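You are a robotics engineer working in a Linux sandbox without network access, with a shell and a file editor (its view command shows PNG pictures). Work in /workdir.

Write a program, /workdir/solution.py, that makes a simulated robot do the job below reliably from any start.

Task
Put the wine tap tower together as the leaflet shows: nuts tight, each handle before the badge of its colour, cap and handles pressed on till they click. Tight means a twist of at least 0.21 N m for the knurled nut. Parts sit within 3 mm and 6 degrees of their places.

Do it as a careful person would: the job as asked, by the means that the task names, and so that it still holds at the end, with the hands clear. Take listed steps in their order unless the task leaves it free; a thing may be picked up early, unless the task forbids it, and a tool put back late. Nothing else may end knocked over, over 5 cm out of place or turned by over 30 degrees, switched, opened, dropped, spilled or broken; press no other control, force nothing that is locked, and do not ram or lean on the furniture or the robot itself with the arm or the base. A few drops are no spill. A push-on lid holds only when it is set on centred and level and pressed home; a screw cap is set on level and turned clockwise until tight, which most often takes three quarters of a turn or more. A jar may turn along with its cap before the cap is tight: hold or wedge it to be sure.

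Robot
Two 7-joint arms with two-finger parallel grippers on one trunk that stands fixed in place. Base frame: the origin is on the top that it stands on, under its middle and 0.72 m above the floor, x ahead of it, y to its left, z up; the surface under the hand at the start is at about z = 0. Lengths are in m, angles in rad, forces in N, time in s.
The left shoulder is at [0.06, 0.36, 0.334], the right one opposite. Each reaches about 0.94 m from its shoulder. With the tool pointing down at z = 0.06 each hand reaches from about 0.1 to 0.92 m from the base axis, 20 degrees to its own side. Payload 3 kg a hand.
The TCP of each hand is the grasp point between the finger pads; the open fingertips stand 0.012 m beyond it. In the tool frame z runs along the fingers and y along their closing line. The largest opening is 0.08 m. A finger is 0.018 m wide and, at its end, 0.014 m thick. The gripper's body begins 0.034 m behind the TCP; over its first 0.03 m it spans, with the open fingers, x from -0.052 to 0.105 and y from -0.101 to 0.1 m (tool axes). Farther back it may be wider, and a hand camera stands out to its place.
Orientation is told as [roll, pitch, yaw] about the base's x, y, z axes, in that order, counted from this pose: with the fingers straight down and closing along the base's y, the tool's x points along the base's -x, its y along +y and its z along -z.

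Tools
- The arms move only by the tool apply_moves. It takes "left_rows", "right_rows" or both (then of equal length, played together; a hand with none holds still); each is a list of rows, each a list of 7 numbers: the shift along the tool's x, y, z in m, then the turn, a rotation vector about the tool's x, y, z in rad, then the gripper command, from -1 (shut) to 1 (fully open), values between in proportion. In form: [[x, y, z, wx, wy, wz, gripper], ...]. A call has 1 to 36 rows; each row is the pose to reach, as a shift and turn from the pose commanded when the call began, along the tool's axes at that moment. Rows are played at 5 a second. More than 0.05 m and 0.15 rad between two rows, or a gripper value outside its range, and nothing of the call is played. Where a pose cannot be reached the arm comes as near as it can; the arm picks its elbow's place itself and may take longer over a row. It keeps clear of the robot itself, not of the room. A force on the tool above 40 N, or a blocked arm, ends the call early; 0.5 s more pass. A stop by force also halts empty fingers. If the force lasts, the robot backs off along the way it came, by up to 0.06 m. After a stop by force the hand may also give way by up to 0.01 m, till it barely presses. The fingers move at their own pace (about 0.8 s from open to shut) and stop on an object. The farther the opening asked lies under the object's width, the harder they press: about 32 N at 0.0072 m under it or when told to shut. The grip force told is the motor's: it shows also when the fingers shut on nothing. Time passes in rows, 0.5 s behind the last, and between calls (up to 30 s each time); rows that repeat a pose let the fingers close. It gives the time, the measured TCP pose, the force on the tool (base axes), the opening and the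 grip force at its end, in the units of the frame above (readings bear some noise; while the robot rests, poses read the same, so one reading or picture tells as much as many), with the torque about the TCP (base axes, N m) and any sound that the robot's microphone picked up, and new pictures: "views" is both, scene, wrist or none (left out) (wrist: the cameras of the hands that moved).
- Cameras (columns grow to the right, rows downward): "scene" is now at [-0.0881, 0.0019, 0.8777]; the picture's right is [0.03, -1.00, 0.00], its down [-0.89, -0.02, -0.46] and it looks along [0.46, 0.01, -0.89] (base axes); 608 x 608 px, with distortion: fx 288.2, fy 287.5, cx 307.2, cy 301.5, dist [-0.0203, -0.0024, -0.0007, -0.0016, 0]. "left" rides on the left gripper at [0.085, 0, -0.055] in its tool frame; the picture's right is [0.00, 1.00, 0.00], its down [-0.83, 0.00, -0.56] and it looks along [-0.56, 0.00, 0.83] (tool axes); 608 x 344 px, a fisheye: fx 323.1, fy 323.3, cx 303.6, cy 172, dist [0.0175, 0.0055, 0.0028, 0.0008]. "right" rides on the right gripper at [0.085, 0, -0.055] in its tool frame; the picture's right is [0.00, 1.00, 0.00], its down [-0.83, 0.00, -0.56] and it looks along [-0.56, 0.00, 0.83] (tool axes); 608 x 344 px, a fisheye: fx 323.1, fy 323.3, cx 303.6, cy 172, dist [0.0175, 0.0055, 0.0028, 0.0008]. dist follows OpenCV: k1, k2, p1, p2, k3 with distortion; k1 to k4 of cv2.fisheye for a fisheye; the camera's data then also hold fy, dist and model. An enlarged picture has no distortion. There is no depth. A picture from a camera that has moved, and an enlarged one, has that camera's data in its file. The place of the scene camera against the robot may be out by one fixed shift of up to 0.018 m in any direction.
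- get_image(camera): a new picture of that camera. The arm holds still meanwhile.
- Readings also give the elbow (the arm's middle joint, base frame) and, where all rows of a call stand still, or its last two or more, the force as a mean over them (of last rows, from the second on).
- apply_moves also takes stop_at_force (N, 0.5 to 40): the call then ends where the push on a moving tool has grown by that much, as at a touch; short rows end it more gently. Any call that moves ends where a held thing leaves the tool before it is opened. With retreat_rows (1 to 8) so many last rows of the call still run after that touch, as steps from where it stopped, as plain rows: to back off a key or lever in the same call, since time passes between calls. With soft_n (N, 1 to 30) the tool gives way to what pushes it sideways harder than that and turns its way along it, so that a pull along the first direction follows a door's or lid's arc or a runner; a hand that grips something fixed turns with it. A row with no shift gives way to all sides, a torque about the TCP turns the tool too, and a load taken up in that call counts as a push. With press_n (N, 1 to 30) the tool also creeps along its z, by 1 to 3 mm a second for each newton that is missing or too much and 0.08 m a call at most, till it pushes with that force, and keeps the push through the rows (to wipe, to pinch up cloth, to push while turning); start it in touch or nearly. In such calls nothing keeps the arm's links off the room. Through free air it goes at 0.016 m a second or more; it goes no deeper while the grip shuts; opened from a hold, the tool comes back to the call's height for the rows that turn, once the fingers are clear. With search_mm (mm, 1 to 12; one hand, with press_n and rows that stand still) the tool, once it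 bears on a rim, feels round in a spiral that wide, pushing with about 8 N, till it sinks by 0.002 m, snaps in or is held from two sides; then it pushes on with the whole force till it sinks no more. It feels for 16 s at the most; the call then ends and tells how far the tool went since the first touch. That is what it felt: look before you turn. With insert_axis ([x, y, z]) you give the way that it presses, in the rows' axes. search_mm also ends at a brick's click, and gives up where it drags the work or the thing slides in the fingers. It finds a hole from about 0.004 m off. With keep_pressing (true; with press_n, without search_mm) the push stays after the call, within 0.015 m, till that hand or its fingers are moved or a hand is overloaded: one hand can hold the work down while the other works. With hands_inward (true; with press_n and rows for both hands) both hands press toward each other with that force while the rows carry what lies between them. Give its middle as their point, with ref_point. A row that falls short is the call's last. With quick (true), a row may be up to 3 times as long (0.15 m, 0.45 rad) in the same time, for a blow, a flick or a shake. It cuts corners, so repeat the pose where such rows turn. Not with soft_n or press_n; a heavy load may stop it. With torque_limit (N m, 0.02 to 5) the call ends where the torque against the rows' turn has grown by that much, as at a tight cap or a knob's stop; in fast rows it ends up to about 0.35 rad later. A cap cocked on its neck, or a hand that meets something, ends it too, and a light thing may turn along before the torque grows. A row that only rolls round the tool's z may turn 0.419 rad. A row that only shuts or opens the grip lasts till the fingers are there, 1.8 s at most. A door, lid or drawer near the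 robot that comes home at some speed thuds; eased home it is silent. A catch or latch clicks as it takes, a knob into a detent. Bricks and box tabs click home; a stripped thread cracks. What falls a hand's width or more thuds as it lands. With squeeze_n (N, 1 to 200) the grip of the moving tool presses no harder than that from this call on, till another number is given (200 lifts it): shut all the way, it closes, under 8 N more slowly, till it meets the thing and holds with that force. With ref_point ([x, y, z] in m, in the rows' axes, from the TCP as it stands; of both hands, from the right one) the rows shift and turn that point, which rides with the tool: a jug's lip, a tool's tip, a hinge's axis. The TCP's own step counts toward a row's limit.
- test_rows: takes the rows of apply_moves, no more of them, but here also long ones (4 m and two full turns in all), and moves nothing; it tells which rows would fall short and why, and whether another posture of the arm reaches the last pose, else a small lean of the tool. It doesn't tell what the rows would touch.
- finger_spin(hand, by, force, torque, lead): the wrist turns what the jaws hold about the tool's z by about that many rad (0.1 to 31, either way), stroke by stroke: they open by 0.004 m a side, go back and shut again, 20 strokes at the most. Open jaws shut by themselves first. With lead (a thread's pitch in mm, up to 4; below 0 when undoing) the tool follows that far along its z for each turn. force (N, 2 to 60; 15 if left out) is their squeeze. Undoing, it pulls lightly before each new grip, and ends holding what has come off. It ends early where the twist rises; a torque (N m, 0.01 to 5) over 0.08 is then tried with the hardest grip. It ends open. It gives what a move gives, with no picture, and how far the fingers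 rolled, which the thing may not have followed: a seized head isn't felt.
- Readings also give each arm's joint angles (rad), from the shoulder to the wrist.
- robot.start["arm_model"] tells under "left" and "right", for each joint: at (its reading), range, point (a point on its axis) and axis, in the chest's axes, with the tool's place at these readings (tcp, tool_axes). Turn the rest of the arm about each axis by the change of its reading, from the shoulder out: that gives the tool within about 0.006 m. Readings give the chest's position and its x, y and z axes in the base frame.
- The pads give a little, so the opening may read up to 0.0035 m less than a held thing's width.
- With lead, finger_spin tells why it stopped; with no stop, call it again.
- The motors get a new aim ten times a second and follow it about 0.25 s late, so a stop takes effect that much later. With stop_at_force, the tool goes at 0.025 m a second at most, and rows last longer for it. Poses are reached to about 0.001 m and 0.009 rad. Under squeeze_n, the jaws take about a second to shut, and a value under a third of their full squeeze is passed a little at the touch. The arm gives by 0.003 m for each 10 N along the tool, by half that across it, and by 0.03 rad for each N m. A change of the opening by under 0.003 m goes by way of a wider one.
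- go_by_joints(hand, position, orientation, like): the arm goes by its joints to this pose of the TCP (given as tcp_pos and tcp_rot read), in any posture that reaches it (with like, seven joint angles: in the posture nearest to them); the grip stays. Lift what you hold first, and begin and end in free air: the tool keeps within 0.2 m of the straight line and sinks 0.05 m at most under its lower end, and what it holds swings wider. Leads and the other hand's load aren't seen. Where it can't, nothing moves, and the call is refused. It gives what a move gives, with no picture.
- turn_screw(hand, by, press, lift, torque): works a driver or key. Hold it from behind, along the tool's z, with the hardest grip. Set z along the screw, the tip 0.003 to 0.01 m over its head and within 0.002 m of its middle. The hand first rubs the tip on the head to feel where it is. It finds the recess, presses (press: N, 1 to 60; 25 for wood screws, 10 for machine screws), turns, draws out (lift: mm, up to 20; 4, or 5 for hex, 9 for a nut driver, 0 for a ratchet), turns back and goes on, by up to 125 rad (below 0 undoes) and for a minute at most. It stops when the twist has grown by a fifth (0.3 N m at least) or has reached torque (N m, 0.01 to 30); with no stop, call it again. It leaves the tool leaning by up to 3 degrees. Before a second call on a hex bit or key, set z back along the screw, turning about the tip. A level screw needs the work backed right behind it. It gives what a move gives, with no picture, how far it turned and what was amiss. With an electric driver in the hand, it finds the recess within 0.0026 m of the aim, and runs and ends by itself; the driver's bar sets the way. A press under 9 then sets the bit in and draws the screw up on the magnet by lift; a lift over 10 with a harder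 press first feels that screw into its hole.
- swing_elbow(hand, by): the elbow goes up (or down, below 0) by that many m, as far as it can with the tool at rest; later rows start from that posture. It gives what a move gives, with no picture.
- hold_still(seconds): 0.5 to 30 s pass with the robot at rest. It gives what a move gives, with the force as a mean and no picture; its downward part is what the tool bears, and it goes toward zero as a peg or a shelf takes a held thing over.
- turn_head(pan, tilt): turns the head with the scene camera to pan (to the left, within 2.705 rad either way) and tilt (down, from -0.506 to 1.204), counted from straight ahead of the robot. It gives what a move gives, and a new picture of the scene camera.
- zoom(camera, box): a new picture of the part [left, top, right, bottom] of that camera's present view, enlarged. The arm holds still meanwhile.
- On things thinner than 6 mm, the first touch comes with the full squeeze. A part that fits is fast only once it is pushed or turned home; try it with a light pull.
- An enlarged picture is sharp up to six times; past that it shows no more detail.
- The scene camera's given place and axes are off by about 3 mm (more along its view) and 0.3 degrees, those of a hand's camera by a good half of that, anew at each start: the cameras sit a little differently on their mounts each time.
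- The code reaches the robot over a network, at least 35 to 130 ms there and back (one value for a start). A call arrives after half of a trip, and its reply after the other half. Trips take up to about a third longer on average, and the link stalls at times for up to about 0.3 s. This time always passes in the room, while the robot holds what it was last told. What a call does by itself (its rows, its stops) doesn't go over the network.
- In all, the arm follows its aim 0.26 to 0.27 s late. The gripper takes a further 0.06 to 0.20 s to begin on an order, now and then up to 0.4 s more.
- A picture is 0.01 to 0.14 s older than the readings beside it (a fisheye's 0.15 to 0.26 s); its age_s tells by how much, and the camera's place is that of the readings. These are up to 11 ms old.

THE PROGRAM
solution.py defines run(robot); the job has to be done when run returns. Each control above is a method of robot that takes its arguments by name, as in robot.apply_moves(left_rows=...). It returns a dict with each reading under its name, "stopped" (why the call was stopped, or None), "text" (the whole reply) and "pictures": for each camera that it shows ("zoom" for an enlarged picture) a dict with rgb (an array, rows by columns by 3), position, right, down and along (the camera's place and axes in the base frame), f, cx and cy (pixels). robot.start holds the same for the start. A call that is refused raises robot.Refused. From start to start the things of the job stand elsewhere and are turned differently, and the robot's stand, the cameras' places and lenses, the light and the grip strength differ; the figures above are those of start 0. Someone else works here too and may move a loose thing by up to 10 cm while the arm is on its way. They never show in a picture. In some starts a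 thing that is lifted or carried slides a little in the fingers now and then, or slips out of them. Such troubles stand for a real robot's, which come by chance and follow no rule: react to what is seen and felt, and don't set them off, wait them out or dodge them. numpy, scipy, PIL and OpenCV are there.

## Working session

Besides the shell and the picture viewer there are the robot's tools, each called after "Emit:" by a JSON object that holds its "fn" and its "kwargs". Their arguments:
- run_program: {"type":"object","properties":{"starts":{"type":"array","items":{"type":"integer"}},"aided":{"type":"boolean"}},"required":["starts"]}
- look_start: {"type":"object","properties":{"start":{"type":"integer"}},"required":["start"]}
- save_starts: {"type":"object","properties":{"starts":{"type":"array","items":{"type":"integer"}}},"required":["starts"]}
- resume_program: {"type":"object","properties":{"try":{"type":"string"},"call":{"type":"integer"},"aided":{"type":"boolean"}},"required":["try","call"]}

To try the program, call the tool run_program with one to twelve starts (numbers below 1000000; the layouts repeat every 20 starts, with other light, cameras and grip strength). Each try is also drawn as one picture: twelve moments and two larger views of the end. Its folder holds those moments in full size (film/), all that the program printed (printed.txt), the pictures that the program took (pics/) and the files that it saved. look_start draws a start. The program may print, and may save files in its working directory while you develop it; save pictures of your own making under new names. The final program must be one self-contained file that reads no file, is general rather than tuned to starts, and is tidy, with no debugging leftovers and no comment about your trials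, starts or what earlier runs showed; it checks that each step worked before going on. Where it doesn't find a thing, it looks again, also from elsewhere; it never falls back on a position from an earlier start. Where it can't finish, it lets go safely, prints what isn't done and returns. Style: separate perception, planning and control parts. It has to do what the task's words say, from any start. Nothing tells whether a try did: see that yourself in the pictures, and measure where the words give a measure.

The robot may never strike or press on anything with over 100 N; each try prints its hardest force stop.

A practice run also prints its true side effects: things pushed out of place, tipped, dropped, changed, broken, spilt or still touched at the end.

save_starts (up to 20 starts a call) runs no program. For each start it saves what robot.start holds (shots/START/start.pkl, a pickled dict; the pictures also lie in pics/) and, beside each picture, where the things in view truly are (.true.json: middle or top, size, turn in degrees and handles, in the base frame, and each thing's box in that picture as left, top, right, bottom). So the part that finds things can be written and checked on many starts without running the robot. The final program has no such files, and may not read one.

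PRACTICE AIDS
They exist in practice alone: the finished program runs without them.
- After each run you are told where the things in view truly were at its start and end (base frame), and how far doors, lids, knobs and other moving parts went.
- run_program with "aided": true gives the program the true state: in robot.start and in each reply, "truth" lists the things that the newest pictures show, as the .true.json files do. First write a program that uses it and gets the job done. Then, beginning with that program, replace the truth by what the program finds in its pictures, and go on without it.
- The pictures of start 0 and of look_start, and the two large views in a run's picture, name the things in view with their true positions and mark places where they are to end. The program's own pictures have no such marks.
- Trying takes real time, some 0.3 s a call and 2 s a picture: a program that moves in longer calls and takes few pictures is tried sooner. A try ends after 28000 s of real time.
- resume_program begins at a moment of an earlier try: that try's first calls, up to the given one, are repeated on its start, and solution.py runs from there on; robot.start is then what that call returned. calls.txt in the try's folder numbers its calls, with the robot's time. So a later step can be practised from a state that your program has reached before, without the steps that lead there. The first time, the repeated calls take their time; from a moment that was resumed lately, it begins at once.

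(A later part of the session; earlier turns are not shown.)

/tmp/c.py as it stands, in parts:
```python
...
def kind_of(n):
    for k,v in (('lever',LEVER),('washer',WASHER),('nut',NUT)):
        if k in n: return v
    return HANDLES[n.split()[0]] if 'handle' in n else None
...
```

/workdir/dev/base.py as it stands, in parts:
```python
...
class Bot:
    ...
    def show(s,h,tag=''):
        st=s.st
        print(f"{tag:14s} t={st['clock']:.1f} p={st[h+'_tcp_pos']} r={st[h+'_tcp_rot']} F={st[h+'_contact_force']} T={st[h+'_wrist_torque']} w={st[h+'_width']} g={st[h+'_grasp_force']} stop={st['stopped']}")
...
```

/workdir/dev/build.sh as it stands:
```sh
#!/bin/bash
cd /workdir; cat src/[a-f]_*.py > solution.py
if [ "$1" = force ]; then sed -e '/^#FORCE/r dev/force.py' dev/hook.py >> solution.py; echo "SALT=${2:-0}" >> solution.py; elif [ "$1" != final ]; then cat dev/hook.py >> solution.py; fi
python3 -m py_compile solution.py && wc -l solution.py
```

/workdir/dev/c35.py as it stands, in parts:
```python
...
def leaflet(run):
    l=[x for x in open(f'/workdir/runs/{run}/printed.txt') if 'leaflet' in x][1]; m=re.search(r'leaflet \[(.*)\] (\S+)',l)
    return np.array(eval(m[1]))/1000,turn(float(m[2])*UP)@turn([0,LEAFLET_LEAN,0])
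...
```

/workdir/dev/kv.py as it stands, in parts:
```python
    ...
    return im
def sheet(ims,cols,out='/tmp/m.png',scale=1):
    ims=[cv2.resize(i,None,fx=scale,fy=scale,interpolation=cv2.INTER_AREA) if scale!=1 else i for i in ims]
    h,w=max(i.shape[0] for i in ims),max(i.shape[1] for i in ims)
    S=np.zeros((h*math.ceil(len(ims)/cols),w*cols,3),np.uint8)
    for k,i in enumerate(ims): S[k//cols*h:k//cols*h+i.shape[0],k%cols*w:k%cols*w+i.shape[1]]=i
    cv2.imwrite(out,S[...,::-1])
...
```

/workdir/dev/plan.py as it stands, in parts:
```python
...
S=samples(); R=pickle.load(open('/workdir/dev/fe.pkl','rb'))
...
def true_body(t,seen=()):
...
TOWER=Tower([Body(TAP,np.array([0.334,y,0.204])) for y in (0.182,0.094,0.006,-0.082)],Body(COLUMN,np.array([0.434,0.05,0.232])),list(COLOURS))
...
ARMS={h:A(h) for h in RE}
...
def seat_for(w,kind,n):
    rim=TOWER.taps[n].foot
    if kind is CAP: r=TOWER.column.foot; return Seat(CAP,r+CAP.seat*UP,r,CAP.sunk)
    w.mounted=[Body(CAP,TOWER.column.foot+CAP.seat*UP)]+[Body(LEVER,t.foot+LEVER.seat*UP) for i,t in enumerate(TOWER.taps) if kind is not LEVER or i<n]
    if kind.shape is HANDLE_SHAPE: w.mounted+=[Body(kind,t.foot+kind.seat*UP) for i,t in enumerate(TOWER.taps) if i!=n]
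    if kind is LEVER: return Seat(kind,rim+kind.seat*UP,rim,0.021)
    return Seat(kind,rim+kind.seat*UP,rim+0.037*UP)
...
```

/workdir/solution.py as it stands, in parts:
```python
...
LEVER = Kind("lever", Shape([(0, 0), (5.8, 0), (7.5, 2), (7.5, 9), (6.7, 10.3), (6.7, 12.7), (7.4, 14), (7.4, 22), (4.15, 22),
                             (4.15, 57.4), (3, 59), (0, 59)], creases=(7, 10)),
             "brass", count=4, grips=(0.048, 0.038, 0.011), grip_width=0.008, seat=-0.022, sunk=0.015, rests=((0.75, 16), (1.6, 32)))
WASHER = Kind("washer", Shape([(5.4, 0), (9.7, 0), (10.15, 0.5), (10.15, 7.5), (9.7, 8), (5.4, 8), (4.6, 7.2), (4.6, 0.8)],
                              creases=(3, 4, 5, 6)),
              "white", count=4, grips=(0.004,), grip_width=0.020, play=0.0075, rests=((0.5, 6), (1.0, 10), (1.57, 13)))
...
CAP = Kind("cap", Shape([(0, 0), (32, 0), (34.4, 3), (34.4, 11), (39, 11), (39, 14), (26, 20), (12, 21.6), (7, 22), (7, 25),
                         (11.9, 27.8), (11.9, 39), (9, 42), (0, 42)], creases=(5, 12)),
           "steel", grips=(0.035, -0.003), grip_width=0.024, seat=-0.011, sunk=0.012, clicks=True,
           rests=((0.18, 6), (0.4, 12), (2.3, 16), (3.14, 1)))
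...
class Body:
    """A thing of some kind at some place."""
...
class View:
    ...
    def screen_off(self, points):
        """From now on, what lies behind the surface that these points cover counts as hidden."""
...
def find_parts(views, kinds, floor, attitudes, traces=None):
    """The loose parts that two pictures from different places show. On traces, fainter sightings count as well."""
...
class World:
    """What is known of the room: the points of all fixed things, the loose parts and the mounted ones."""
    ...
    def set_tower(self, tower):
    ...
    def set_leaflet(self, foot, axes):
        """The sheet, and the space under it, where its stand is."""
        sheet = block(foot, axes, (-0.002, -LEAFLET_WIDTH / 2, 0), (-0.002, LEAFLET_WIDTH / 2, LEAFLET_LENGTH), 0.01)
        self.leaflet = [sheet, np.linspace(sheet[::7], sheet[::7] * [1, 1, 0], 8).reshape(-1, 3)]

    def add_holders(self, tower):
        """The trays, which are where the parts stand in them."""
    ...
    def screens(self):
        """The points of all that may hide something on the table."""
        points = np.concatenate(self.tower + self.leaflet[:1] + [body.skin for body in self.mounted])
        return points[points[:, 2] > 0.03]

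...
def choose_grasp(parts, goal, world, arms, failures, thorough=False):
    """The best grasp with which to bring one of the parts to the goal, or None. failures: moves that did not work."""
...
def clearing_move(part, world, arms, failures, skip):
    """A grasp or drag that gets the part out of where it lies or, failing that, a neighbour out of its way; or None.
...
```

```bash
cd /workdir && export OMP_NUM_THREADS=1 OPENBLAS_NUM_THREADS=1; cat > dev/t86.py <<'E'
import sys
exec(open('/workdir/dev/c35.py').read())
def world(run):
    w=World(RE,np.array([-0.088,0,0.878])); w.set_tower(TOWER); w.set_leaflet(*leaflet(run))
    w.loose=[true_body(t) for t in S[0]['before'] if kind_of(t['name'])]+[Body(CAP,np.array([0.402,-0.25,0.009]),sunk=CAP.sunk,score=1)]; w.add_holders(TOWER); return w
w=world('038_start86')
for f in ('k0494_surveyF9','k0675_surveyF16','k0710_surveyF18','k0710_surveyF19'):
    views,old,kinds,tr,truth,_=kl(f'/workdir/runs/038_start86/{f}.pkl')
    for v in views: v.screen_off(w.screens())
    r=find_parts(views,[WASHER],w.floor,as_fallen,None if tr is None else cKDTree(tr))
    print(f,[(mm(b.middle),round(math.degrees(b.tilt)),round(float(b.score),2)) for b in r],len(old))
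views,old,kinds,tr,truth,_=kl(f'/workdir/runs/038_start76/k0566_surveyF12.pkl')
w=world('038_start76')
part=find_parts(views,[LEVER],w.floor,as_fallen,cKDTree(tr))[0]
print(mm(part.middle),part.tilt,part.score)
w.loose=[b for b in w.loose if b.kind is not LEVER]+[part]
seat=seat_for(w,LEVER,3)
g=choose_grasp([part],seat,w,ARMS,[]); print(g and show(g))
m=clearing_move(part,w,ARMS,[],0); print(m and show(m))
E
python3 dev/t86.py; bash dev/build.sh final; python3 dev/unused.py; grep -n -i -E "start [0-9]|trial|debug|earlier|pickle|open\(|imwrite|truth" solution.py; sed -n 1,40p solution.py; awk 'length>150' solution.py | wc -l
```

```text
k0494_surveyF9 [] 1
k0675_surveyF16 [([294.7, 305.6, 13.5], 0, 1.06), ([293.8, 345.4, 13.5], 0, 1.05)] 4
k0710_surveyF18 [([293.6, 345.6, 12.4], 0, 1.06), ([272.9, 318.4, 12.3], 0, 1.06)] 5
k0710_surveyF19 [([294.0, 345.5, 12.9], 0, 1.01)] 4
[367.9, 447.7, 20.7] 2.300381062273207 0.8118520301906418
None
l st 48 [-0.02  0.15] lean -2.15 skew 0.10 w 10 above c 2.3
2429 solution.py
unused ['_', '_eye', '_kind']
undefined []
long []
561:        def misfits(trial):
562:            rotation, origin = turn(axes @ trial[3:]), pivot + axes @ trial[:3]
584:    change = least_squares(lambda trial: np.concatenate([misfits(trial * doubt) / 0.0003, trial]), np.zeros(9), loss="soft_l1").x * doubt
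"""Puts the wine tap tower together in the order of its leaflet.

The file has five parts: models of the things, perception, planning, control and the job.
Lengths are in metres, profiles of round things in millimetres.
"""
import heapq
import math
from copy import copy
from dataclasses import dataclass, field, replace
from functools import lru_cache, partial
from itertools import product, takewhile
from operator import itemgetter

import cv2
import numpy as np
from scipy.ndimage import gaussian_filter1d
from scipy.optimize import least_squares, linear_sum_assignment
from scipy.spatial import cKDTree
from scipy.spatial.transform import Rotation

UP = np.array([0.0, 0.0, 1.0])
PERMUTATIONS = np.cross(np.eye(3)[:, None], np.eye(3))


class Trouble(Exception):
    """A step did not work out."""


class Hopeless(Exception):
    """A step cannot be done, and trying again is of no use."""


def unit(vector):
    return vector / np.linalg.norm(vector, axis=-1, keepdims=True)


def dot(a, b):
    return (a * b).sum(axis=-1, keepdims=True)


0
```

```bash
cd /workdir && rm -rf src_039 && cp -r src src_039 && cp solution.py final_039.py && tail -5 solution.py
```

```text
            self.withdraw(arm)


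def run(robot):
    Job(robot).run()
```

Emit:
{"fn": "run_program", "kwargs": {"starts": [112,113,114,115,116,117,118,119,120,121,122,123], "aided": false}}

```text
start 112: the program ran to its end; ended at 1442 s after 947 calls; force stops 0; side effects: none; picture: runs/039_start112/film.png
truly, at the start (base frame, m): brass lever middle [0.344, 0.448, 0.038], turned -90.0 degrees; nylon washer middle [0.3, 0.409, 0.012], turned -81.0 degrees; brass lever middle [0.344, 0.396, 0.038], turned -90.0 degrees; nylon washer middle [0.264, 0.396, 0.02], turned -90.0 degrees; brass lever middle [0.344, 0.344, 0.038], turned -90.0 degrees; nylon washer middle [0.307, 0.303, 0.012], turned -108.0 degrees; brass lever middle [0.344, 0.292, 0.038], turned -90.0 degrees; nylon washer middle [0.312, 0.351, 0.012], turned -90.0 degrees; knurled nut middle [0.274, -0.183, 0.019], turned -92.0 degrees; green handle middle [0.324, -0.296, 0.048], turned -90.0 degrees; knurled nut middle [0.254, -0.236, 0.019], turned -80.0 degrees; yellow handle middle [0.324, -0.192, 0.048], turned -90.0 degrees; knurled nut middle [0.249, -0.292, 0.019], turned -86.0 degrees; pink handle middle [0.324, -0.348, 0.048], turned -90.0 degrees; knurled nut middle [0.237, -0.348, 0.019], turned -82.0 degrees; red handle middle [0.324, -0.244, 0.048], turned -90.0 degrees
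truly, at the end (base frame, m): brass lever middle [0.334, 0.006, 0.212], turned -95.0 degrees; nylon washer middle [0.334, 0.006, 0.208], turned -154.0 degrees; brass lever middle [0.334, 0.094, 0.212], turned -77.0 degrees; nylon washer middle [0.334, 0.182, 0.208], turned -110.0 degrees; brass lever middle [0.334, 0.182, 0.212], turned -83.0 degrees; nylon washer middle [0.334, -0.082, 0.208], turned -120.0 degrees; brass lever middle [0.334, -0.082, 0.212], turned -92.0 degrees; nylon washer middle [0.334, 0.093, 0.208], turned -90.0 degrees; knurled nut middle [0.334, -0.082, 0.206], turned -30.0 degrees; green handle middle [0.334, 0.182, 0.261], turned -89.0 degrees; knurled nut middle [0.334, 0.182, 0.206], turned -105.0 degrees; yellow handle middle [0.334, 0.094, 0.261], turned -136.0 degrees; knurled nut middle [0.334, 0.094, 0.206], turned -96.0 degrees; pink handle middle [0.334, 0.006, 0.261], turned -89.0 degrees; knurled nut middle [0.334, 0.006, 0.206], turned -113.0 degrees; red handle middle [0.334, -0.082, 0.261], turned -90.0 degrees
  the cap slipped out of the fingers
done: the cap
done: the lever of tap 1
done: the washer of tap 1
done: the nut of tap 1
done: the lever of tap 2
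done: the lever of tap 3
done: the lever of tap 4
done: the washer of tap 2
  the washer slipped out of the fingers
done: the washer of tap 3
done: the washer of tap 4
done: the nut of tap 2
done: the nut of tap 3
done: the nut of tap 4
done: the handle of tap 1
done: the handle of tap 2
done: the handle of tap 3
done: the handle of tap 4

start 113: the program ran to its end; ended at 1391 s after 906 calls; force stops 0; side effects: none; picture: runs/039_start113/film.png
truly, at the start (base frame, m): brass lever middle [0.344, 0.448, 0.038], turned -90.0 degrees; nylon washer middle [0.297, 0.445, 0.012], turned -95.0 degrees; brass lever middle [0.344, 0.396, 0.038], turned -90.0 degrees; nylon washer middle [0.279, 0.393, 0.016], turned -99.0 degrees; brass lever middle [0.344, 0.344, 0.038], turned -90.0 degrees; nylon washer middle [0.264, 0.344, 0.02], turned -90.0 degrees; brass lever middle [0.344, 0.292, 0.038], turned -90.0 degrees; nylon washer middle [0.303, 0.329, 0.012], turned -93.0 degrees; knurled nut middle [0.244, -0.192, 0.019], turned -90.0 degrees; green handle middle [0.324, -0.296, 0.048], turned -90.0 degrees; knurled nut middle [0.244, -0.244, 0.019], turned -90.0 degrees; yellow handle middle [0.324, -0.192, 0.048], turned -90.0 degrees; knurled nut middle [0.267, -0.296, 0.019], turned -96.0 degrees; pink handle middle [0.324, -0.348, 0.048], turned -90.0 degrees; knurled nut middle [0.276, -0.346, 0.019], turned -93.0 degrees; red handle middle [0.324, -0.244, 0.048], turned -90.0 degrees
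truly, at the end (base frame, m): brass lever middle [0.334, 0.006, 0.212], turned -90.0 degrees; nylon washer middle [0.334, -0.082, 0.208], turned -96.0 degrees; brass lever middle [0.334, 0.094, 0.212], turned -102.0 degrees; nylon washer middle [0.334, 0.094, 0.208], turned -99.0 degrees; brass lever middle [0.334, 0.182, 0.212], turned -88.0 degrees; nylon washer middle [0.334, 0.182, 0.208], turned -160.0 degrees; brass lever middle [0.334, -0.082, 0.212], turned -90.0 degrees; nylon washer middle [0.334, 0.006, 0.208], turned -94.0 degrees; knurled nut middle [0.334, 0.182, 0.206], turned -86.0 degrees; green handle middle [0.334, 0.182, 0.261], turned -90.0 degrees; knurled nut middle [0.334, 0.094, 0.206], turned -99.0 degrees; yellow handle middle [0.334, 0.094, 0.261], turned -147.0 degrees; knurled nut middle [0.334, 0.006, 0.206], turned -127.0 degrees; pink handle middle [0.334, 0.006, 0.261], turned -90.0 degrees; knurled nut middle [0.334, -0.082, 0.206], turned 8.0 degrees; red handle middle [0.334, -0.082, 0.261], turned -91.0 degrees
done: the cap
done: the lever of tap 1
done: the washer of tap 1
done: the nut of tap 1
done: the lever of tap 2
done: the lever of tap 3
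done: the lever of tap 4
done: the washer of tap 2
done: the washer of tap 3
done: the washer of tap 4
done: the nut of tap 2
  the nut is no longer where it was
done: the nut of tap 3
  the left arm cannot come down to the nut
  the nut is no longer where it was
  the nut is no longer where it was
done: the nut of tap 4
done: the handle of tap 1
done: the handle of tap 2
done: the handle of tap 3
done: the handle of tap 4

start 114: the program ran to its end; ended at 1249 s after 843 calls; force stops 0; side effects: none; picture: runs/039_start114/film.png
truly, at the start (base frame, m): brass lever middle [0.344, 0.448, 0.038], turned -90.0 degrees; nylon washer middle [0.302, 0.442, 0.012], turned -83.0 degrees; brass lever middle [0.344, 0.396, 0.038], turned -90.0 degrees; nylon washer middle [0.306, 0.364, 0.012], turned -77.0 degrees; brass lever middle [0.344, 0.344, 0.038], turned -90.0 degrees; nylon washer middle [0.264, 0.344, 0.02], turned -90.0 degrees; brass lever middle [0.344, 0.292, 0.038], turned -90.0 degrees; nylon washer middle [0.287, 0.296, 0.012], turned -79.0 degrees; knurled nut middle [0.278, -0.194, 0.019], turned -94.0 degrees; green handle middle [0.324, -0.296, 0.048], turned -90.0 degrees; knurled nut middle [0.258, -0.244, 0.019], turned -96.0 degrees; yellow handle middle [0.324, -0.192, 0.048], turned -90.0 degrees; knurled nut middle [0.244, -0.296, 0.019], turned -90.0 degrees; pink handle middle [0.324, -0.348, 0.048], turned -90.0 degrees; knurled nut middle [0.271, -0.345, 0.019], turned -87.0 degrees; red handle middle [0.324, -0.244, 0.048], turned -90.0 degrees
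truly, at the end (base frame, m): brass lever middle [0.334, 0.006, 0.212], turned -91.0 degrees; nylon washer middle [0.334, 0.006, 0.208], turned -83.0 degrees; brass lever middle [0.334, 0.094, 0.212], turned -102.0 degrees; nylon washer middle [0.334, 0.094, 0.208], turned -145.0 degrees; brass lever middle [0.335, 0.182, 0.212], turned -90.0 degrees; nylon washer middle [0.335, 0.182, 0.208], turned -160.0 degrees; brass lever middle [0.334, -0.082, 0.212], turned -90.0 degrees; nylon washer middle [0.335, -0.082, 0.208], turned -161.0 degrees; knurled nut middle [0.334, 0.006, 0.206], turned -154.0 degrees; green handle middle [0.335, 0.182, 0.261], turned -89.0 degrees; knurled nut middle [0.334, 0.094, 0.206], turned -106.0 degrees; yellow handle middle [0.334, 0.094, 0.261], turned -147.0 degrees; knurled nut middle [0.334, 0.182, 0.206], turned -100.0 degrees; pink handle middle [0.334, 0.006, 0.261], turned -90.0 degrees; knurled nut middle [0.334, -0.082, 0.206], turned 6.0 degrees; red handle middle [0.334, -0.082, 0.261], turned -90.0 degrees
  the cap slipped out of the fingers
done: the cap
done: the lever of tap 1
done: the washer of tap 1
done: the nut of tap 1
done: the lever of tap 2
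done: the lever of tap 3
done: the lever of tap 4
done: the washer of tap 2
done: the washer of tap 3
done: the washer of tap 4
done: the nut of tap 2
done: the nut of tap 3
done: the nut of tap 4
done: the handle of tap 1
done: the handle of tap 2
done: the handle of tap 3
done: the handle of tap 4

start 115: the program ran to its end; ended at 1567 s after 991 calls; force stops 0; side effects: none; picture: runs/039_start115/film.png
truly, at the start (base frame, m): brass lever middle [0.344, 0.448, 0.038], turned -90.0 degrees; nylon washer middle [0.307, 0.372, 0.012], turned -92.0 degrees; brass lever middle [0.344, 0.396, 0.038], turned -90.0 degrees; nylon washer middle [0.302, 0.412, 0.012], turned -101.0 degrees; brass lever middle [0.344, 0.344, 0.038], turned -90.0 degrees; nylon washer middle [0.299, 0.302, 0.012], turned -89.0 degrees; brass lever middle [0.344, 0.292, 0.038], turned -90.0 degrees; nylon washer middle [0.264, 0.292, 0.02], turned -90.0 degrees; knurled nut middle [0.264, -0.189, 0.019], turned -83.0 degrees; green handle middle [0.324, -0.296, 0.048], turned -90.0 degrees; knurled nut middle [0.25, -0.239, 0.019], turned -84.0 degrees; yellow handle middle [0.324, -0.192, 0.048], turned -90.0 degrees; knurled nut middle [0.247, -0.295, 0.019], turned -86.0 degrees; pink handle middle [0.324, -0.348, 0.048], turned -90.0 degrees; knurled nut middle [0.257, -0.345, 0.019], turned -95.0 degrees; red handle middle [0.324, -0.244, 0.048], turned -90.0 degrees
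truly, at the end (base frame, m): brass lever middle [0.334, 0.006, 0.212], turned -76.0 degrees; nylon washer middle [0.333, -0.082, 0.208], turned -93.0 degrees; brass lever middle [0.334, 0.094, 0.212], turned -87.0 degrees; nylon washer middle [0.334, 0.006, 0.208], turned -159.0 degrees; brass lever middle [0.334, 0.182, 0.212], turned -92.0 degrees; nylon washer middle [0.334, 0.094, 0.208], turned -177.0 degrees; brass lever middle [0.334, -0.082, 0.212], turned -89.0 degrees; nylon washer middle [0.334, 0.182, 0.208], turned -56.0 degrees; knurled nut middle [0.334, 0.094, 0.206], turned -84.0 degrees; green handle middle [0.334, 0.182, 0.261], turned -90.0 degrees; knurled nut middle [0.334, 0.006, 0.206], turned -141.0 degrees; yellow handle middle [0.334, 0.094, 0.261], turned -136.0 degrees; knurled nut middle [0.334, 0.182, 0.206], turned -96.0 degrees; pink handle middle [0.334, 0.006, 0.261], turned -90.0 degrees; knurled nut middle [0.334, -0.082, 0.206], turned -133.0 degrees; red handle middle [0.334, -0.082, 0.261], turned -90.0 degrees
done: the cap
done: the lever of tap 1
done: the washer of tap 1
  the nut is no longer where it was
done: the nut of tap 1
done: the lever of tap 2
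done: the lever of tap 3
done: the lever of tap 4
done: the washer of tap 2
done: the washer of tap 3
done: the washer of tap 4
done: the nut of tap 2
done: the nut of tap 3
  the left arm cannot come down to the nut
  the left arm cannot come down to the nut
  the left arm cannot come down to the nut
  the nut is moved to a free place first
done: the nut of tap 4
done: the handle of tap 1
done: the handle of tap 2
done: the handle of tap 3
done: the handle of tap 4

start 116: the program ran to its end; ended at 1216 s after 836 calls; force stops 0; side effects: none; picture: runs/039_start116/film.png
truly, at the start (base frame, m): brass lever middle [0.344, 0.448, 0.038], turned -90.0 degrees; nylon washer middle [0.3, 0.436, 0.012], turned -105.0 degrees; brass lever middle [0.344, 0.396, 0.038], turned -90.0 degrees; nylon washer middle [0.308, 0.383, 0.012], turned -96.0 degrees; brass lever middle [0.344, 0.344, 0.038], turned -90.0 degrees; nylon washer middle [0.264, 0.344, 0.02], turned -90.0 degrees; brass lever middle [0.344, 0.292, 0.038], turned -90.0 degrees; nylon washer middle [0.278, 0.296, 0.016], turned -74.0 degrees; knurled nut middle [0.24, -0.186, 0.019], turned -77.0 degrees; green handle middle [0.324, -0.296, 0.048], turned -90.0 degrees; knurled nut middle [0.241, -0.245, 0.019], turned -94.0 degrees; yellow handle middle [0.324, -0.192, 0.048], turned -90.0 degrees; knurled nut middle [0.244, -0.296, 0.019], turned -90.0 degrees; pink handle middle [0.324, -0.348, 0.048], turned -90.0 degrees; knurled nut middle [0.27, -0.358, 0.019], turned -87.0 degrees; red handle middle [0.324, -0.244, 0.048], turned -90.0 degrees
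truly, at the end (base frame, m): brass lever middle [0.334, 0.007, 0.212], turned -90.0 degrees; nylon washer middle [0.334, -0.083, 0.208], turned -106.0 degrees; brass lever middle [0.334, 0.094, 0.212], turned -90.0 degrees; nylon washer middle [0.334, 0.094, 0.208], turned -96.0 degrees; brass lever middle [0.334, 0.182, 0.212], turned -90.0 degrees; nylon washer middle [0.334, 0.182, 0.208], turned -159.0 degrees; brass lever middle [0.334, -0.082, 0.212], turned -89.0 degrees; nylon washer middle [0.334, 0.007, 0.208], turned -85.0 degrees; knurled nut middle [0.334, 0.182, 0.206], turned -85.0 degrees; green handle middle [0.334, 0.182, 0.261], turned -90.0 degrees; knurled nut middle [0.334, 0.094, 0.206], turned -104.0 degrees; yellow handle middle [0.334, 0.094, 0.261], turned -147.0 degrees; knurled nut middle [0.334, 0.006, 0.206], turned -100.0 degrees; pink handle middle [0.334, 0.007, 0.261], turned -90.0 degrees; knurled nut middle [0.334, -0.082, 0.206], turned -134.0 degrees; red handle middle [0.334, -0.082, 0.261], turned -90.0 degrees
done: the cap
done: the lever of tap 1
done: the washer of tap 1
done: the nut of tap 1
done: the lever of tap 2
done: the lever of tap 3
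done: the lever of tap 4
done: the washer of tap 2
done: the washer of tap 3
done: the washer of tap 4
done: the nut of tap 2
  the left arm cannot come down to the nut
done: the nut of tap 3
done: the nut of tap 4
done: the handle of tap 1
done: the handle of tap 2
done: the handle of tap 3
done: the handle of tap 4

start 117: the program ran to its end; ended at 1296 s after 863 calls; force stops 0; side effects: none; picture: runs/039_start117/film.png
truly, at the start (base frame, m): brass lever middle [0.344, 0.448, 0.038], turned -90.0 degrees; nylon washer middle [0.308, 0.381, 0.012], turned -75.0 degrees; brass lever middle [0.344, 0.396, 0.038], turned -90.0 degrees; nylon washer middle [0.264, 0.396, 0.02], turned -90.0 degrees; brass lever middle [0.344, 0.344, 0.038], turned -90.0 degrees; nylon washer middle [0.303, 0.302, 0.012], turned -73.0 degrees; brass lever middle [0.344, 0.292, 0.038], turned -90.0 degrees; nylon washer middle [0.264, 0.292, 0.02], turned -90.0 degrees; knurled nut middle [0.234, -0.194, 0.019], turned -91.0 degrees; green handle middle [0.324, -0.296, 0.048], turned -90.0 degrees; knurled nut middle [0.234, -0.244, 0.019], turned -92.0 degrees; yellow handle middle [0.324, -0.192, 0.048], turned -90.0 degrees; knurled nut middle [0.26, -0.293, 0.019], turned -88.0 degrees; pink handle middle [0.324, -0.348, 0.048], turned -90.0 degrees; knurled nut middle [0.249, -0.356, 0.019], turned -75.0 degrees; red handle middle [0.324, -0.244, 0.048], turned -90.0 degrees
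truly, at the end (base frame, m): brass lever middle [0.334, 0.006, 0.212], turned -93.0 degrees; nylon washer middle [0.334, 0.094, 0.208], turned -75.0 degrees; brass lever middle [0.334, 0.094, 0.212], turned -104.0 degrees; nylon washer middle [0.334, 0.182, 0.208], turned -113.0 degrees; brass lever middle [0.334, 0.182, 0.212], turned -90.0 degrees; nylon washer middle [0.334, 0.006, 0.208], turned -28.0 degrees; brass lever middle [0.334, -0.081, 0.212], turned -91.0 degrees; nylon washer middle [0.334, -0.082, 0.208], turned 166.0 degrees; knurled nut middle [0.334, 0.182, 0.206], turned -90.0 degrees; green handle middle [0.334, 0.182, 0.261], turned -90.0 degrees; knurled nut middle [0.334, 0.094, 0.206], turned -100.0 degrees; yellow handle middle [0.334, 0.094, 0.261], turned -159.0 degrees; knurled nut middle [0.334, -0.082, 0.206], turned -132.0 degrees; pink handle middle [0.334, 0.006, 0.261], turned -90.0 degrees; knurled nut middle [0.334, 0.006, 0.206], turned -108.0 degrees; red handle middle [0.334, -0.081, 0.261], turned -90.0 degrees
done: the cap
done: the lever of tap 1
done: the washer of tap 1
done: the nut of tap 1
done: the lever of tap 2
done: the lever of tap 3
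done: the lever of tap 4
done: the washer of tap 2
done: the washer of tap 3
done: the washer of tap 4
done: the nut of tap 2
  the left arm cannot come down to the nut
done: the nut of tap 3
done: the nut of tap 4
done: the handle of tap 1
done: the handle of tap 2
done: the handle of tap 3
done: the handle of tap 4

start 118: the program ran to its end; ended at 1203 s after 818 calls; force stops 0; side effects: none; picture: runs/039_start118/film.png
truly, at the start (base frame, m): brass lever middle [0.344, 0.448, 0.038], turned -90.0 degrees; nylon washer middle [0.3, 0.416, 0.012], turned -81.0 degrees; brass lever middle [0.344, 0.396, 0.038], turned -90.0 degrees; nylon washer middle [0.3, 0.363, 0.012], turned -92.0 degrees; brass lever middle [0.344, 0.344, 0.038], turned -90.0 degrees; nylon washer middle [0.264, 0.344, 0.02], turned -90.0 degrees; brass lever middle [0.344, 0.292, 0.038], turned -90.0 degrees; nylon washer middle [0.308, 0.304, 0.012], turned -76.0 degrees; knurled nut middle [0.242, -0.189, 0.019], turned -87.0 degrees; green handle middle [0.324, -0.296, 0.048], turned -90.0 degrees; knurled nut middle [0.268, -0.241, 0.019], turned -88.0 degrees; yellow handle middle [0.324, -0.192, 0.048], turned -90.0 degrees; knurled nut middle [0.244, -0.296, 0.019], turned -90.0 degrees; pink handle middle [0.324, -0.348, 0.048], turned -90.0 degrees; knurled nut middle [0.27, -0.355, 0.019], turned -66.0 degrees; red handle middle [0.324, -0.244, 0.048], turned -90.0 degrees
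truly, at the end (base frame, m): brass lever middle [0.334, 0.006, 0.212], turned -90.0 degrees; nylon washer middle [0.335, 0.006, 0.208], turned -93.0 degrees; brass lever middle [0.334, 0.094, 0.212], turned -90.0 degrees; nylon washer middle [0.334, 0.094, 0.208], turned -161.0 degrees; brass lever middle [0.334, 0.182, 0.212], turned -90.0 degrees; nylon washer middle [0.334, 0.182, 0.208], turned -159.0 degrees; brass lever middle [0.334, -0.082, 0.212], turned -91.0 degrees; nylon washer middle [0.335, -0.082, 0.208], turned -76.0 degrees; knurled nut middle [0.334, 0.182, 0.206], turned -97.0 degrees; green handle middle [0.334, 0.182, 0.261], turned -90.0 degrees; knurled nut middle [0.334, 0.006, 0.206], turned -130.0 degrees; yellow handle middle [0.334, 0.094, 0.261], turned -136.0 degrees; knurled nut middle [0.334, 0.094, 0.206], turned -100.0 degrees; pink handle middle [0.335, 0.006, 0.261], turned -90.0 degrees; knurled nut middle [0.334, -0.082, 0.206], turned -109.0 degrees; red handle middle [0.334, -0.082, 0.261], turned -90.0 degrees
done: the cap
done: the lever of tap 1
done: the washer of tap 1
done: the nut of tap 1
done: the lever of tap 2
done: the lever of tap 3
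done: the lever of tap 4
done: the washer of tap 2
done: the washer of tap 3
done: the washer of tap 4
  the left arm cannot come down to the nut
done: the nut of tap 2
done: the nut of tap 3
done: the nut of tap 4
done: the handle of tap 1
done: the handle of tap 2
done: the handle of tap 3
done: the handle of tap 4

start 119: the program ran to its end; ended at 1320 s after 881 calls; force stops 0; side effects: none; picture: runs/039_start119/film.png
truly, at the start (base frame, m): brass lever middle [0.344, 0.448, 0.038], turned -90.0 degrees; nylon washer middle [0.294, 0.447, 0.012], turned -95.0 degrees; brass lever middle [0.344, 0.396, 0.038], turned -90.0 degrees; nylon washer middle [0.277, 0.402, 0.016], turned -59.0 degrees; brass lever middle [0.344, 0.344, 0.038], turned -90.0 degrees; nylon washer middle [0.3, 0.298, 0.012], turned -100.0 degrees; brass lever middle [0.344, 0.292, 0.038], turned -90.0 degrees; nylon washer middle [0.264, 0.292, 0.02], turned -90.0 degrees; knurled nut middle [0.275, -0.189, 0.019], turned -104.0 degrees; green handle middle [0.324, -0.296, 0.048], turned -90.0 degrees; knurled nut middle [0.254, -0.24, 0.019], turned -91.0 degrees; yellow handle middle [0.324, -0.192, 0.048], turned -90.0 degrees; knurled nut middle [0.239, -0.299, 0.019], turned -88.0 degrees; pink handle middle [0.324, -0.348, 0.048], turned -90.0 degrees; knurled nut middle [0.244, -0.348, 0.019], turned -90.0 degrees; red handle middle [0.324, -0.244, 0.048], turned -90.0 degrees
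truly, at the end (base frame, m): brass lever middle [0.334, 0.006, 0.212], turned -90.0 degrees; nylon washer middle [0.334, -0.082, 0.208], turned -96.0 degrees; brass lever middle [0.334, 0.094, 0.212], turned -68.0 degrees; nylon washer middle [0.335, 0.094, 0.208], turned -96.0 degrees; brass lever middle [0.334, 0.182, 0.212], turned -88.0 degrees; nylon washer middle [0.334, 0.006, 0.208], turned -55.0 degrees; brass lever middle [0.334, -0.082, 0.212], turned -89.0 degrees; nylon washer middle [0.335, 0.182, 0.208], turned -57.0 degrees; knurled nut middle [0.334, 0.094, 0.206], turned -12.0 degrees; green handle middle [0.334, 0.182, 0.261], turned -90.0 degrees; knurled nut middle [0.334, 0.182, 0.206], turned -102.0 degrees; yellow handle middle [0.334, 0.094, 0.261], turned -147.0 degrees; knurled nut middle [0.334, -0.082, 0.206], turned -90.0 degrees; pink handle middle [0.334, 0.006, 0.261], turned -90.0 degrees; knurled nut middle [0.334, 0.006, 0.206], turned -147.0 degrees; red handle middle [0.334, -0.082, 0.261], turned -90.0 degrees
done: the cap
done: the lever of tap 1
done: the washer of tap 1
done: the nut of tap 1
done: the lever of tap 2
done: the lever of tap 3
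done: the lever of tap 4
done: the washer of tap 2
done: the washer of tap 3
  the washer is no longer where it was
done: the washer of tap 4
done: the nut of tap 2
done: the nut of tap 3
  the left arm cannot come down to the nut
  the left arm cannot come down to the nut
done: the nut of tap 4
done: the handle of tap 1
done: the handle of tap 2
done: the handle of tap 3
done: the handle of tap 4

start 120: the program ran to its end; ended at 1275 s after 914 calls; force stops 0; side effects: none; picture: runs/039_start120/film.png
truly, at the start (base frame, m): brass lever middle [0.344, 0.448, 0.038], turned -90.0 degrees; nylon washer middle [0.281, 0.437, 0.012], turned -94.0 degrees; brass lever middle [0.344, 0.396, 0.038], turned -90.0 degrees; nylon washer middle [0.284, 0.399, 0.012], turned -91.0 degrees; brass lever middle [0.344, 0.344, 0.038], turned -90.0 degrees; nylon washer middle [0.302, 0.331, 0.012], turned -107.0 degrees; brass lever middle [0.344, 0.292, 0.038], turned -90.0 degrees; nylon washer middle [0.264, 0.292, 0.02], turned -90.0 degrees; knurled nut middle [0.266, -0.184, 0.019], turned -88.0 degrees; green handle middle [0.324, -0.296, 0.048], turned -90.0 degrees; knurled nut middle [0.272, -0.242, 0.019], turned -94.0 degrees; yellow handle middle [0.324, -0.192, 0.048], turned -90.0 degrees; knurled nut middle [0.26, -0.293, 0.019], turned -84.0 degrees; pink handle middle [0.324, -0.348, 0.048], turned -90.0 degrees; knurled nut middle [0.272, -0.347, 0.019], turned -85.0 degrees; red handle middle [0.324, -0.244, 0.048], turned -90.0 degrees
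truly, at the end (base frame, m): brass lever middle [0.334, 0.006, 0.212], turned -90.0 degrees; nylon washer middle [0.334, -0.082, 0.208], turned -135.0 degrees; brass lever middle [0.334, 0.093, 0.212], turned -92.0 degrees; nylon washer middle [0.334, 0.006, 0.208], turned 0.0 degrees; brass lever middle [0.334, 0.182, 0.212], turned -90.0 degrees; nylon washer middle [0.334, 0.093, 0.208], turned -106.0 degrees; brass lever middle [0.334, -0.082, 0.212], turned -90.0 degrees; nylon washer middle [0.334, 0.182, 0.208], turned -55.0 degrees; knurled nut middle [0.334, 0.182, 0.206], turned -30.0 degrees; green handle middle [0.334, 0.182, 0.261], turned -89.0 degrees; knurled nut middle [0.334, 0.006, 0.206], turned -125.0 degrees; yellow handle middle [0.334, 0.093, 0.261], turned -135.0 degrees; knurled nut middle [0.334, 0.094, 0.206], turned -94.0 degrees; pink handle middle [0.334, 0.006, 0.261], turned -78.0 degrees; knurled nut middle [0.334, -0.082, 0.206], turned 6.0 degrees; red handle middle [0.334, -0.082, 0.261], turned -90.0 degrees
done: the cap
done: the lever of tap 1
done: the washer of tap 1
done: the nut of tap 1
done: the lever of tap 2
done: the lever of tap 3
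done: the lever of tap 4
done: the washer of tap 2
done: the washer of tap 3
done: the washer of tap 4
done: the nut of tap 2
done: the nut of tap 3
done: the nut of tap 4
done: the handle of tap 1
done: the handle of tap 2
done: the handle of tap 3
done: the handle of tap 4

start 121: the program ran to its end; ended at 1300 s after 919 calls; force stops 0; side effects: none; picture: runs/039_start121/film.png
truly, at the start (base frame, m): brass lever middle [0.344, 0.448, 0.038], turned -90.0 degrees; nylon washer middle [0.284, 0.447, 0.012], turned -85.0 degrees; brass lever middle [0.344, 0.396, 0.038], turned -90.0 degrees; nylon washer middle [0.301, 0.337, 0.012], turned -108.0 degrees; brass lever middle [0.344, 0.344, 0.038], turned -90.0 degrees; nylon washer middle [0.306, 0.297, 0.012], turned -76.0 degrees; brass lever middle [0.344, 0.292, 0.038], turned -90.0 degrees; nylon washer middle [0.264, 0.292, 0.02], turned -90.0 degrees; knurled nut middle [0.233, -0.186, 0.019], turned -89.0 degrees; green handle middle [0.324, -0.296, 0.048], turned -90.0 degrees; knurled nut middle [0.262, -0.241, 0.019], turned -92.0 degrees; yellow handle middle [0.324, -0.192, 0.048], turned -90.0 degrees; knurled nut middle [0.249, -0.296, 0.019], turned -85.0 degrees; pink handle middle [0.324, -0.348, 0.048], turned -90.0 degrees; knurled nut middle [0.259, -0.352, 0.019], turned -64.0 degrees; red handle middle [0.324, -0.244, 0.048], turned -90.0 degrees
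truly, at the end (base frame, m): brass lever middle [0.334, 0.007, 0.212], turned -92.0 degrees; nylon washer middle [0.334, 0.094, 0.208], turned -166.0 degrees; brass lever middle [0.334, 0.094, 0.212], turned -91.0 degrees; nylon washer middle [0.334, 0.006, 0.208], turned -85.0 degrees; brass lever middle [0.334, 0.182, 0.212], turned -90.0 degrees; nylon washer middle [0.334, -0.082, 0.208], turned -144.0 degrees; brass lever middle [0.334, -0.082, 0.212], turned -85.0 degrees; nylon washer middle [0.334, 0.181, 0.208], turned -56.0 degrees; knurled nut middle [0.334, 0.182, 0.206], turned -100.0 degrees; green handle middle [0.334, 0.182, 0.261], turned -90.0 degrees; knurled nut middle [0.334, 0.094, 0.206], turned -157.0 degrees; yellow handle middle [0.334, 0.094, 0.261], turned -158.0 degrees; knurled nut middle [0.334, 0.006, 0.206], turned -94.0 degrees; pink handle middle [0.334, 0.007, 0.261], turned -90.0 degrees; knurled nut middle [0.334, -0.082, 0.206], turned -100.0 degrees; red handle middle [0.334, -0.082, 0.261], turned -90.0 degrees
done: the cap
done: the lever of tap 1
done: the washer of tap 1
done: the nut of tap 1
done: the lever of tap 2
done: the lever of tap 3
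done: the lever of tap 4
done: the washer of tap 2
done: the washer of tap 3
done: the washer of tap 4
  the left arm cannot come down to the nut
done: the nut of tap 2
done: the nut of tap 3
done: the nut of tap 4
done: the handle of tap 1
done: the handle of tap 2
done: the handle of tap 3
done: the handle of tap 4

start 122: the program ran to its end; ended at 1220 s after 847 calls; force stops 0; side effects: none; picture: runs/039_start122/film.png
truly, at the start (base frame, m): brass lever middle [0.344, 0.448, 0.038], turned -90.0 degrees; nylon washer middle [0.3, 0.39, 0.012], turned -89.0 degrees; brass lever middle [0.344, 0.396, 0.038], turned -90.0 degrees; nylon washer middle [0.264, 0.396, 0.02], turned -90.0 degrees; brass lever middle [0.344, 0.344, 0.038], turned -90.0 degrees; nylon washer middle [0.304, 0.333, 0.012], turned -52.0 degrees; brass lever middle [0.344, 0.292, 0.038], turned -90.0 degrees; nylon washer middle [0.264, 0.292, 0.02], turned -90.0 degrees; knurled nut middle [0.244, -0.192, 0.019], turned -90.0 degrees; green handle middle [0.324, -0.296, 0.048], turned -90.0 degrees; knurled nut middle [0.24, -0.246, 0.019], turned -92.0 degrees; yellow handle middle [0.324, -0.192, 0.048], turned -90.0 degrees; knurled nut middle [0.244, -0.299, 0.019], turned -85.0 degrees; pink handle middle [0.324, -0.348, 0.048], turned -90.0 degrees; knurled nut middle [0.24, -0.356, 0.019], turned -87.0 degrees; red handle middle [0.324, -0.244, 0.048], turned -90.0 degrees
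truly, at the end (base frame, m): brass lever middle [0.334, 0.007, 0.212], turned -87.0 degrees; nylon washer middle [0.334, 0.093, 0.208], turned -158.0 degrees; brass lever middle [0.334, 0.093, 0.212], turned -103.0 degrees; nylon washer middle [0.334, 0.183, 0.208], turned -113.0 degrees; brass lever middle [0.335, 0.182, 0.212], turned -88.0 degrees; nylon washer middle [0.335, 0.006, 0.208], turned -64.0 degrees; brass lever middle [0.334, -0.082, 0.212], turned -91.0 degrees; nylon washer middle [0.333, -0.082, 0.208], turned 144.0 degrees; knurled nut middle [0.334, 0.182, 0.206], turned -100.0 degrees; green handle middle [0.335, 0.182, 0.261], turned -91.0 degrees; knurled nut middle [0.334, 0.094, 0.206], turned -102.0 degrees; yellow handle middle [0.334, 0.093, 0.261], turned -148.0 degrees; knurled nut middle [0.334, 0.006, 0.206], turned -84.0 degrees; pink handle middle [0.334, 0.007, 0.261], turned -90.0 degrees; knurled nut middle [0.334, -0.082, 0.206], turned -119.0 degrees; red handle middle [0.334, -0.082, 0.261], turned -90.0 degrees
done: the cap
done: the lever of tap 1
done: the washer of tap 1
done: the nut of tap 1
done: the lever of tap 2
done: the lever of tap 3
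done: the lever of tap 4
done: the washer of tap 2
done: the washer of tap 3
done: the washer of tap 4
done: the nut of tap 2
done: the nut of tap 3
done: the nut of tap 4
done: the handle of tap 1
done: the handle of tap 2
done: the handle of tap 3
done: the handle of tap 4

start 123: the program ran to its end; ended at 1204 s after 796 calls; force stops 0; side effects: none; picture: runs/039_start123/film.png
truly, at the start (base frame, m): brass lever middle [0.344, 0.448, 0.038], turned -90.0 degrees; nylon washer middle [0.302, 0.39, 0.012], turned -100.0 degrees; brass lever middle [0.344, 0.396, 0.038], turned -90.0 degrees; nylon washer middle [0.264, 0.396, 0.02], turned -90.0 degrees; brass lever middle [0.344, 0.344, 0.038], turned -90.0 degrees; nylon washer middle [0.302, 0.334, 0.012], turned -96.0 degrees; brass lever middle [0.344, 0.292, 0.038], turned -90.0 degrees; nylon washer middle [0.264, 0.292, 0.02], turned -90.0 degrees; knurled nut middle [0.263, -0.187, 0.019], turned -95.0 degrees; green handle middle [0.324, -0.296, 0.048], turned -90.0 degrees; knurled nut middle [0.256, -0.243, 0.019], turned -90.0 degrees; yellow handle middle [0.324, -0.192, 0.048], turned -90.0 degrees; knurled nut middle [0.244, -0.296, 0.019], turned -90.0 degrees; pink handle middle [0.324, -0.348, 0.048], turned -90.0 degrees; knurled nut middle [0.26, -0.35, 0.019], turned -79.0 degrees; red handle middle [0.324, -0.244, 0.048], turned -90.0 degrees
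truly, at the end (base frame, m): brass lever middle [0.335, 0.006, 0.212], turned -90.0 degrees; nylon washer middle [0.335, 0.006, 0.208], turned -100.0 degrees; brass lever middle [0.334, 0.094, 0.212], turned -90.0 degrees; nylon washer middle [0.334, 0.182, 0.208], turned -113.0 degrees; brass lever middle [0.334, 0.182, 0.212], turned -90.0 degrees; nylon washer middle [0.334, 0.094, 0.208], turned -85.0 degrees; brass lever middle [0.334, -0.082, 0.212], turned -90.0 degrees; nylon washer middle [0.334, -0.082, 0.208], turned -170.0 degrees; knurled nut middle [0.334, 0.006, 0.206], turned -35.0 degrees; green handle middle [0.334, 0.182, 0.261], turned -90.0 degrees; knurled nut middle [0.334, 0.094, 0.206], turned -99.0 degrees; yellow handle middle [0.334, 0.094, 0.261], turned -158.0 degrees; knurled nut middle [0.334, 0.182, 0.206], turned -99.0 degrees; pink handle middle [0.335, 0.006, 0.261], turned -89.0 degrees; knurled nut middle [0.334, -0.082, 0.206], turned -110.0 degrees; red handle middle [0.334, -0.082, 0.261], turned -89.0 degrees
done: the cap
done: the lever of tap 1
done: the washer of tap 1
done: the nut of tap 1
done: the lever of tap 2
done: the lever of tap 3
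done: the lever of tap 4
done: the washer of tap 2
done: the washer of tap 3
done: the washer of tap 4
done: the nut of tap 2
done: the nut of tap 3
done: the nut of tap 4
done: the handle of tap 1
done: the handle of tap 2
done: the handle of tap 3
done: the handle of tap 4
```

```bash
cd /workdir && ls runs/039_start113 runs/039_start113/film && ls runs/039_start113/pics | wc -l && head -5 runs/039_start113/calls.txt | cut -c1-250 && grep -c "cannot come down" runs/037_*/printed.txt; grep -i -c "refus" runs/039_*/calls.txt; grep -i "refus" runs/039_start115/calls.txt | cut -c1-400 | head
```

```text
runs/039_start113:
calls.txt
film
film.png
pics
printed.txt
solution.py

runs/039_start113/film:
00_0s.png
01_39s.png
02_87s.png
03_137s.png
04_202s.png
05_319s.png
06_459s.png
07_701s.png
08_826s.png
09_967s.png
10_1225s.png
11_1391s.png
272
1 1.9 s go_by_joints
2 4.5 s go_by_joints
3 5.7 s turn_head
4 5.8 s zoom
5 7.5 s zoom
runs/037_start100/printed.txt:0
runs/037_start101/printed.txt:1
runs/037_start102/printed.txt:1
runs/037_start103/printed.txt:1
runs/037_start104/printed.txt:1
runs/037_start105/printed.txt:1
runs/037_start106/printed.txt:2
runs/037_start107/printed.txt:1
runs/037_start108/printed.txt:1
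runs/037_start109/printed.txt:1
runs/037_start110/printed.txt:0
runs/037_start111/printed.txt:0
runs/039_start112/calls.txt:0
runs/039_start113/calls.txt:0
runs/039_start114/calls.txt:0
runs/039_start115/calls.txt:0
runs/039_start116/calls.txt:0
runs/039_start117/calls.txt:0
runs/039_start118/calls.txt:0
runs/039_start119/calls.txt:0
runs/039_start120/calls.txt:0
runs/039_start121/calls.txt:0
runs/039_start122/calls.txt:0
runs/039_start123/calls.txt:0
```

View /workdir/runs/039_start112/film.png

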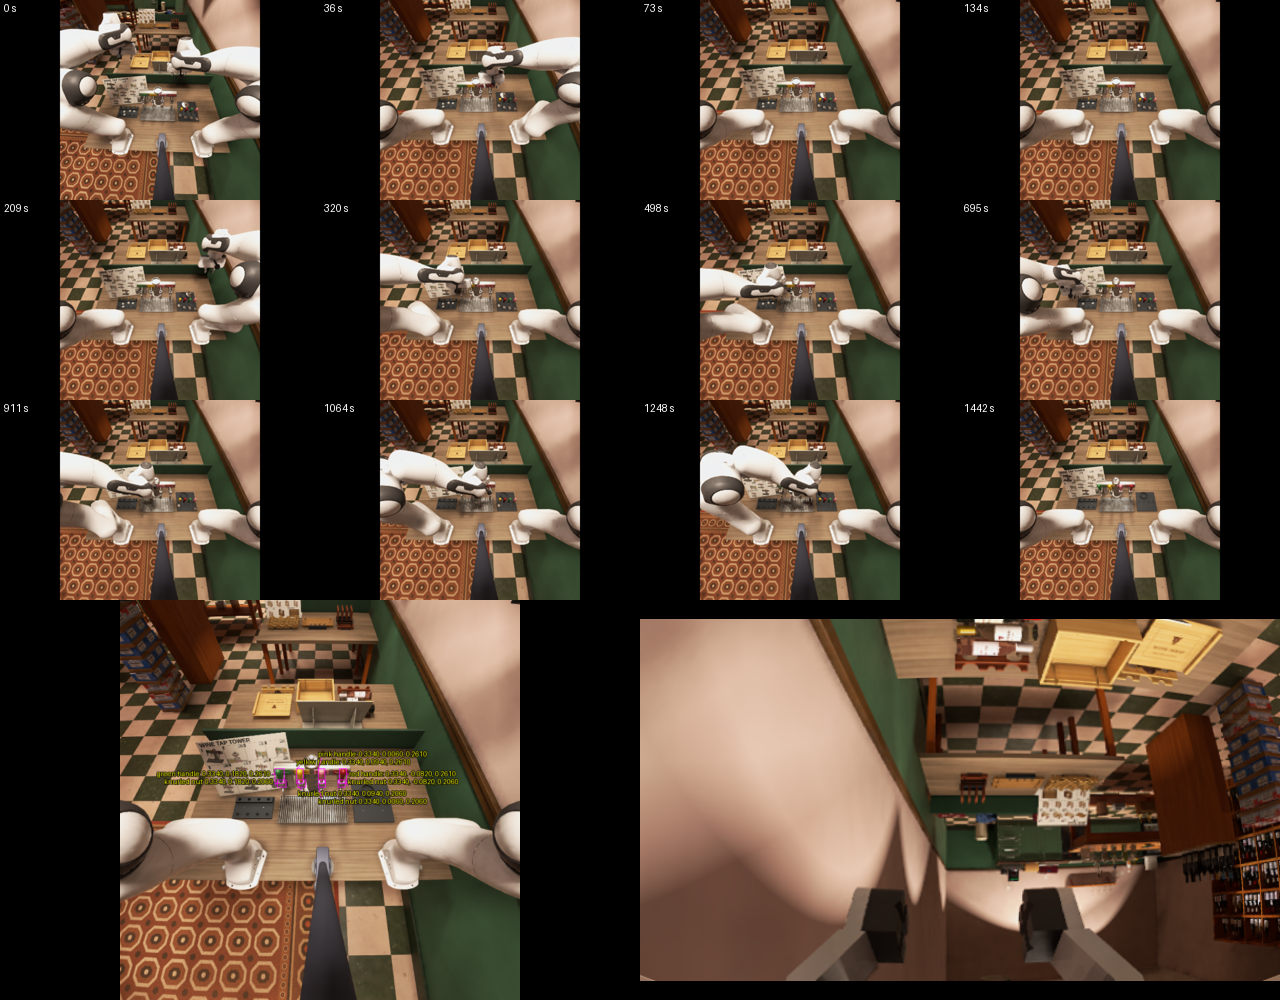

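```bash
cd /workdir && ls runs/039_start113/pics | tail -12; python3 - <<'E'
import cv2,glob,numpy as np
ims=[]
for d in sorted(glob.glob('runs/039_*')):
    f=sorted(glob.glob(d+'/film/*.png'))[-1]; im=cv2.imread(f); print(im.shape,end=' ')
    c=cv2.resize(im[205:325,210:390],None,fx=2.5,fy=2.5,interpolation=cv2.INTER_CUBIC); cv2.putText(c,d[-3:],(5,20),0,0.7,(0,255,255),2); ims.append(c)
cv2.imwrite('/tmp/m.png',np.vstack([np.hstack(ims[i:i+3]) for i in range(0,12,3)]))
E
```

```text
934_zoom.json
934_zoom.png
936_zoom.json
936_zoom.png
937_zoom.json
937_zoom.png
944_zoom.json
944_zoom.png
954_zoom.json
954_zoom.png
964_zoom.json
964_zoom.png
(400, 640, 3) (400, 640, 3) (400, 640, 3) (400, 640, 3) (400, 640, 3) (400, 640, 3) (400, 640, 3) (400, 640, 3) (400, 640, 3) (400, 640, 3) (400, 640, 3) (400, 640, 3) 
```

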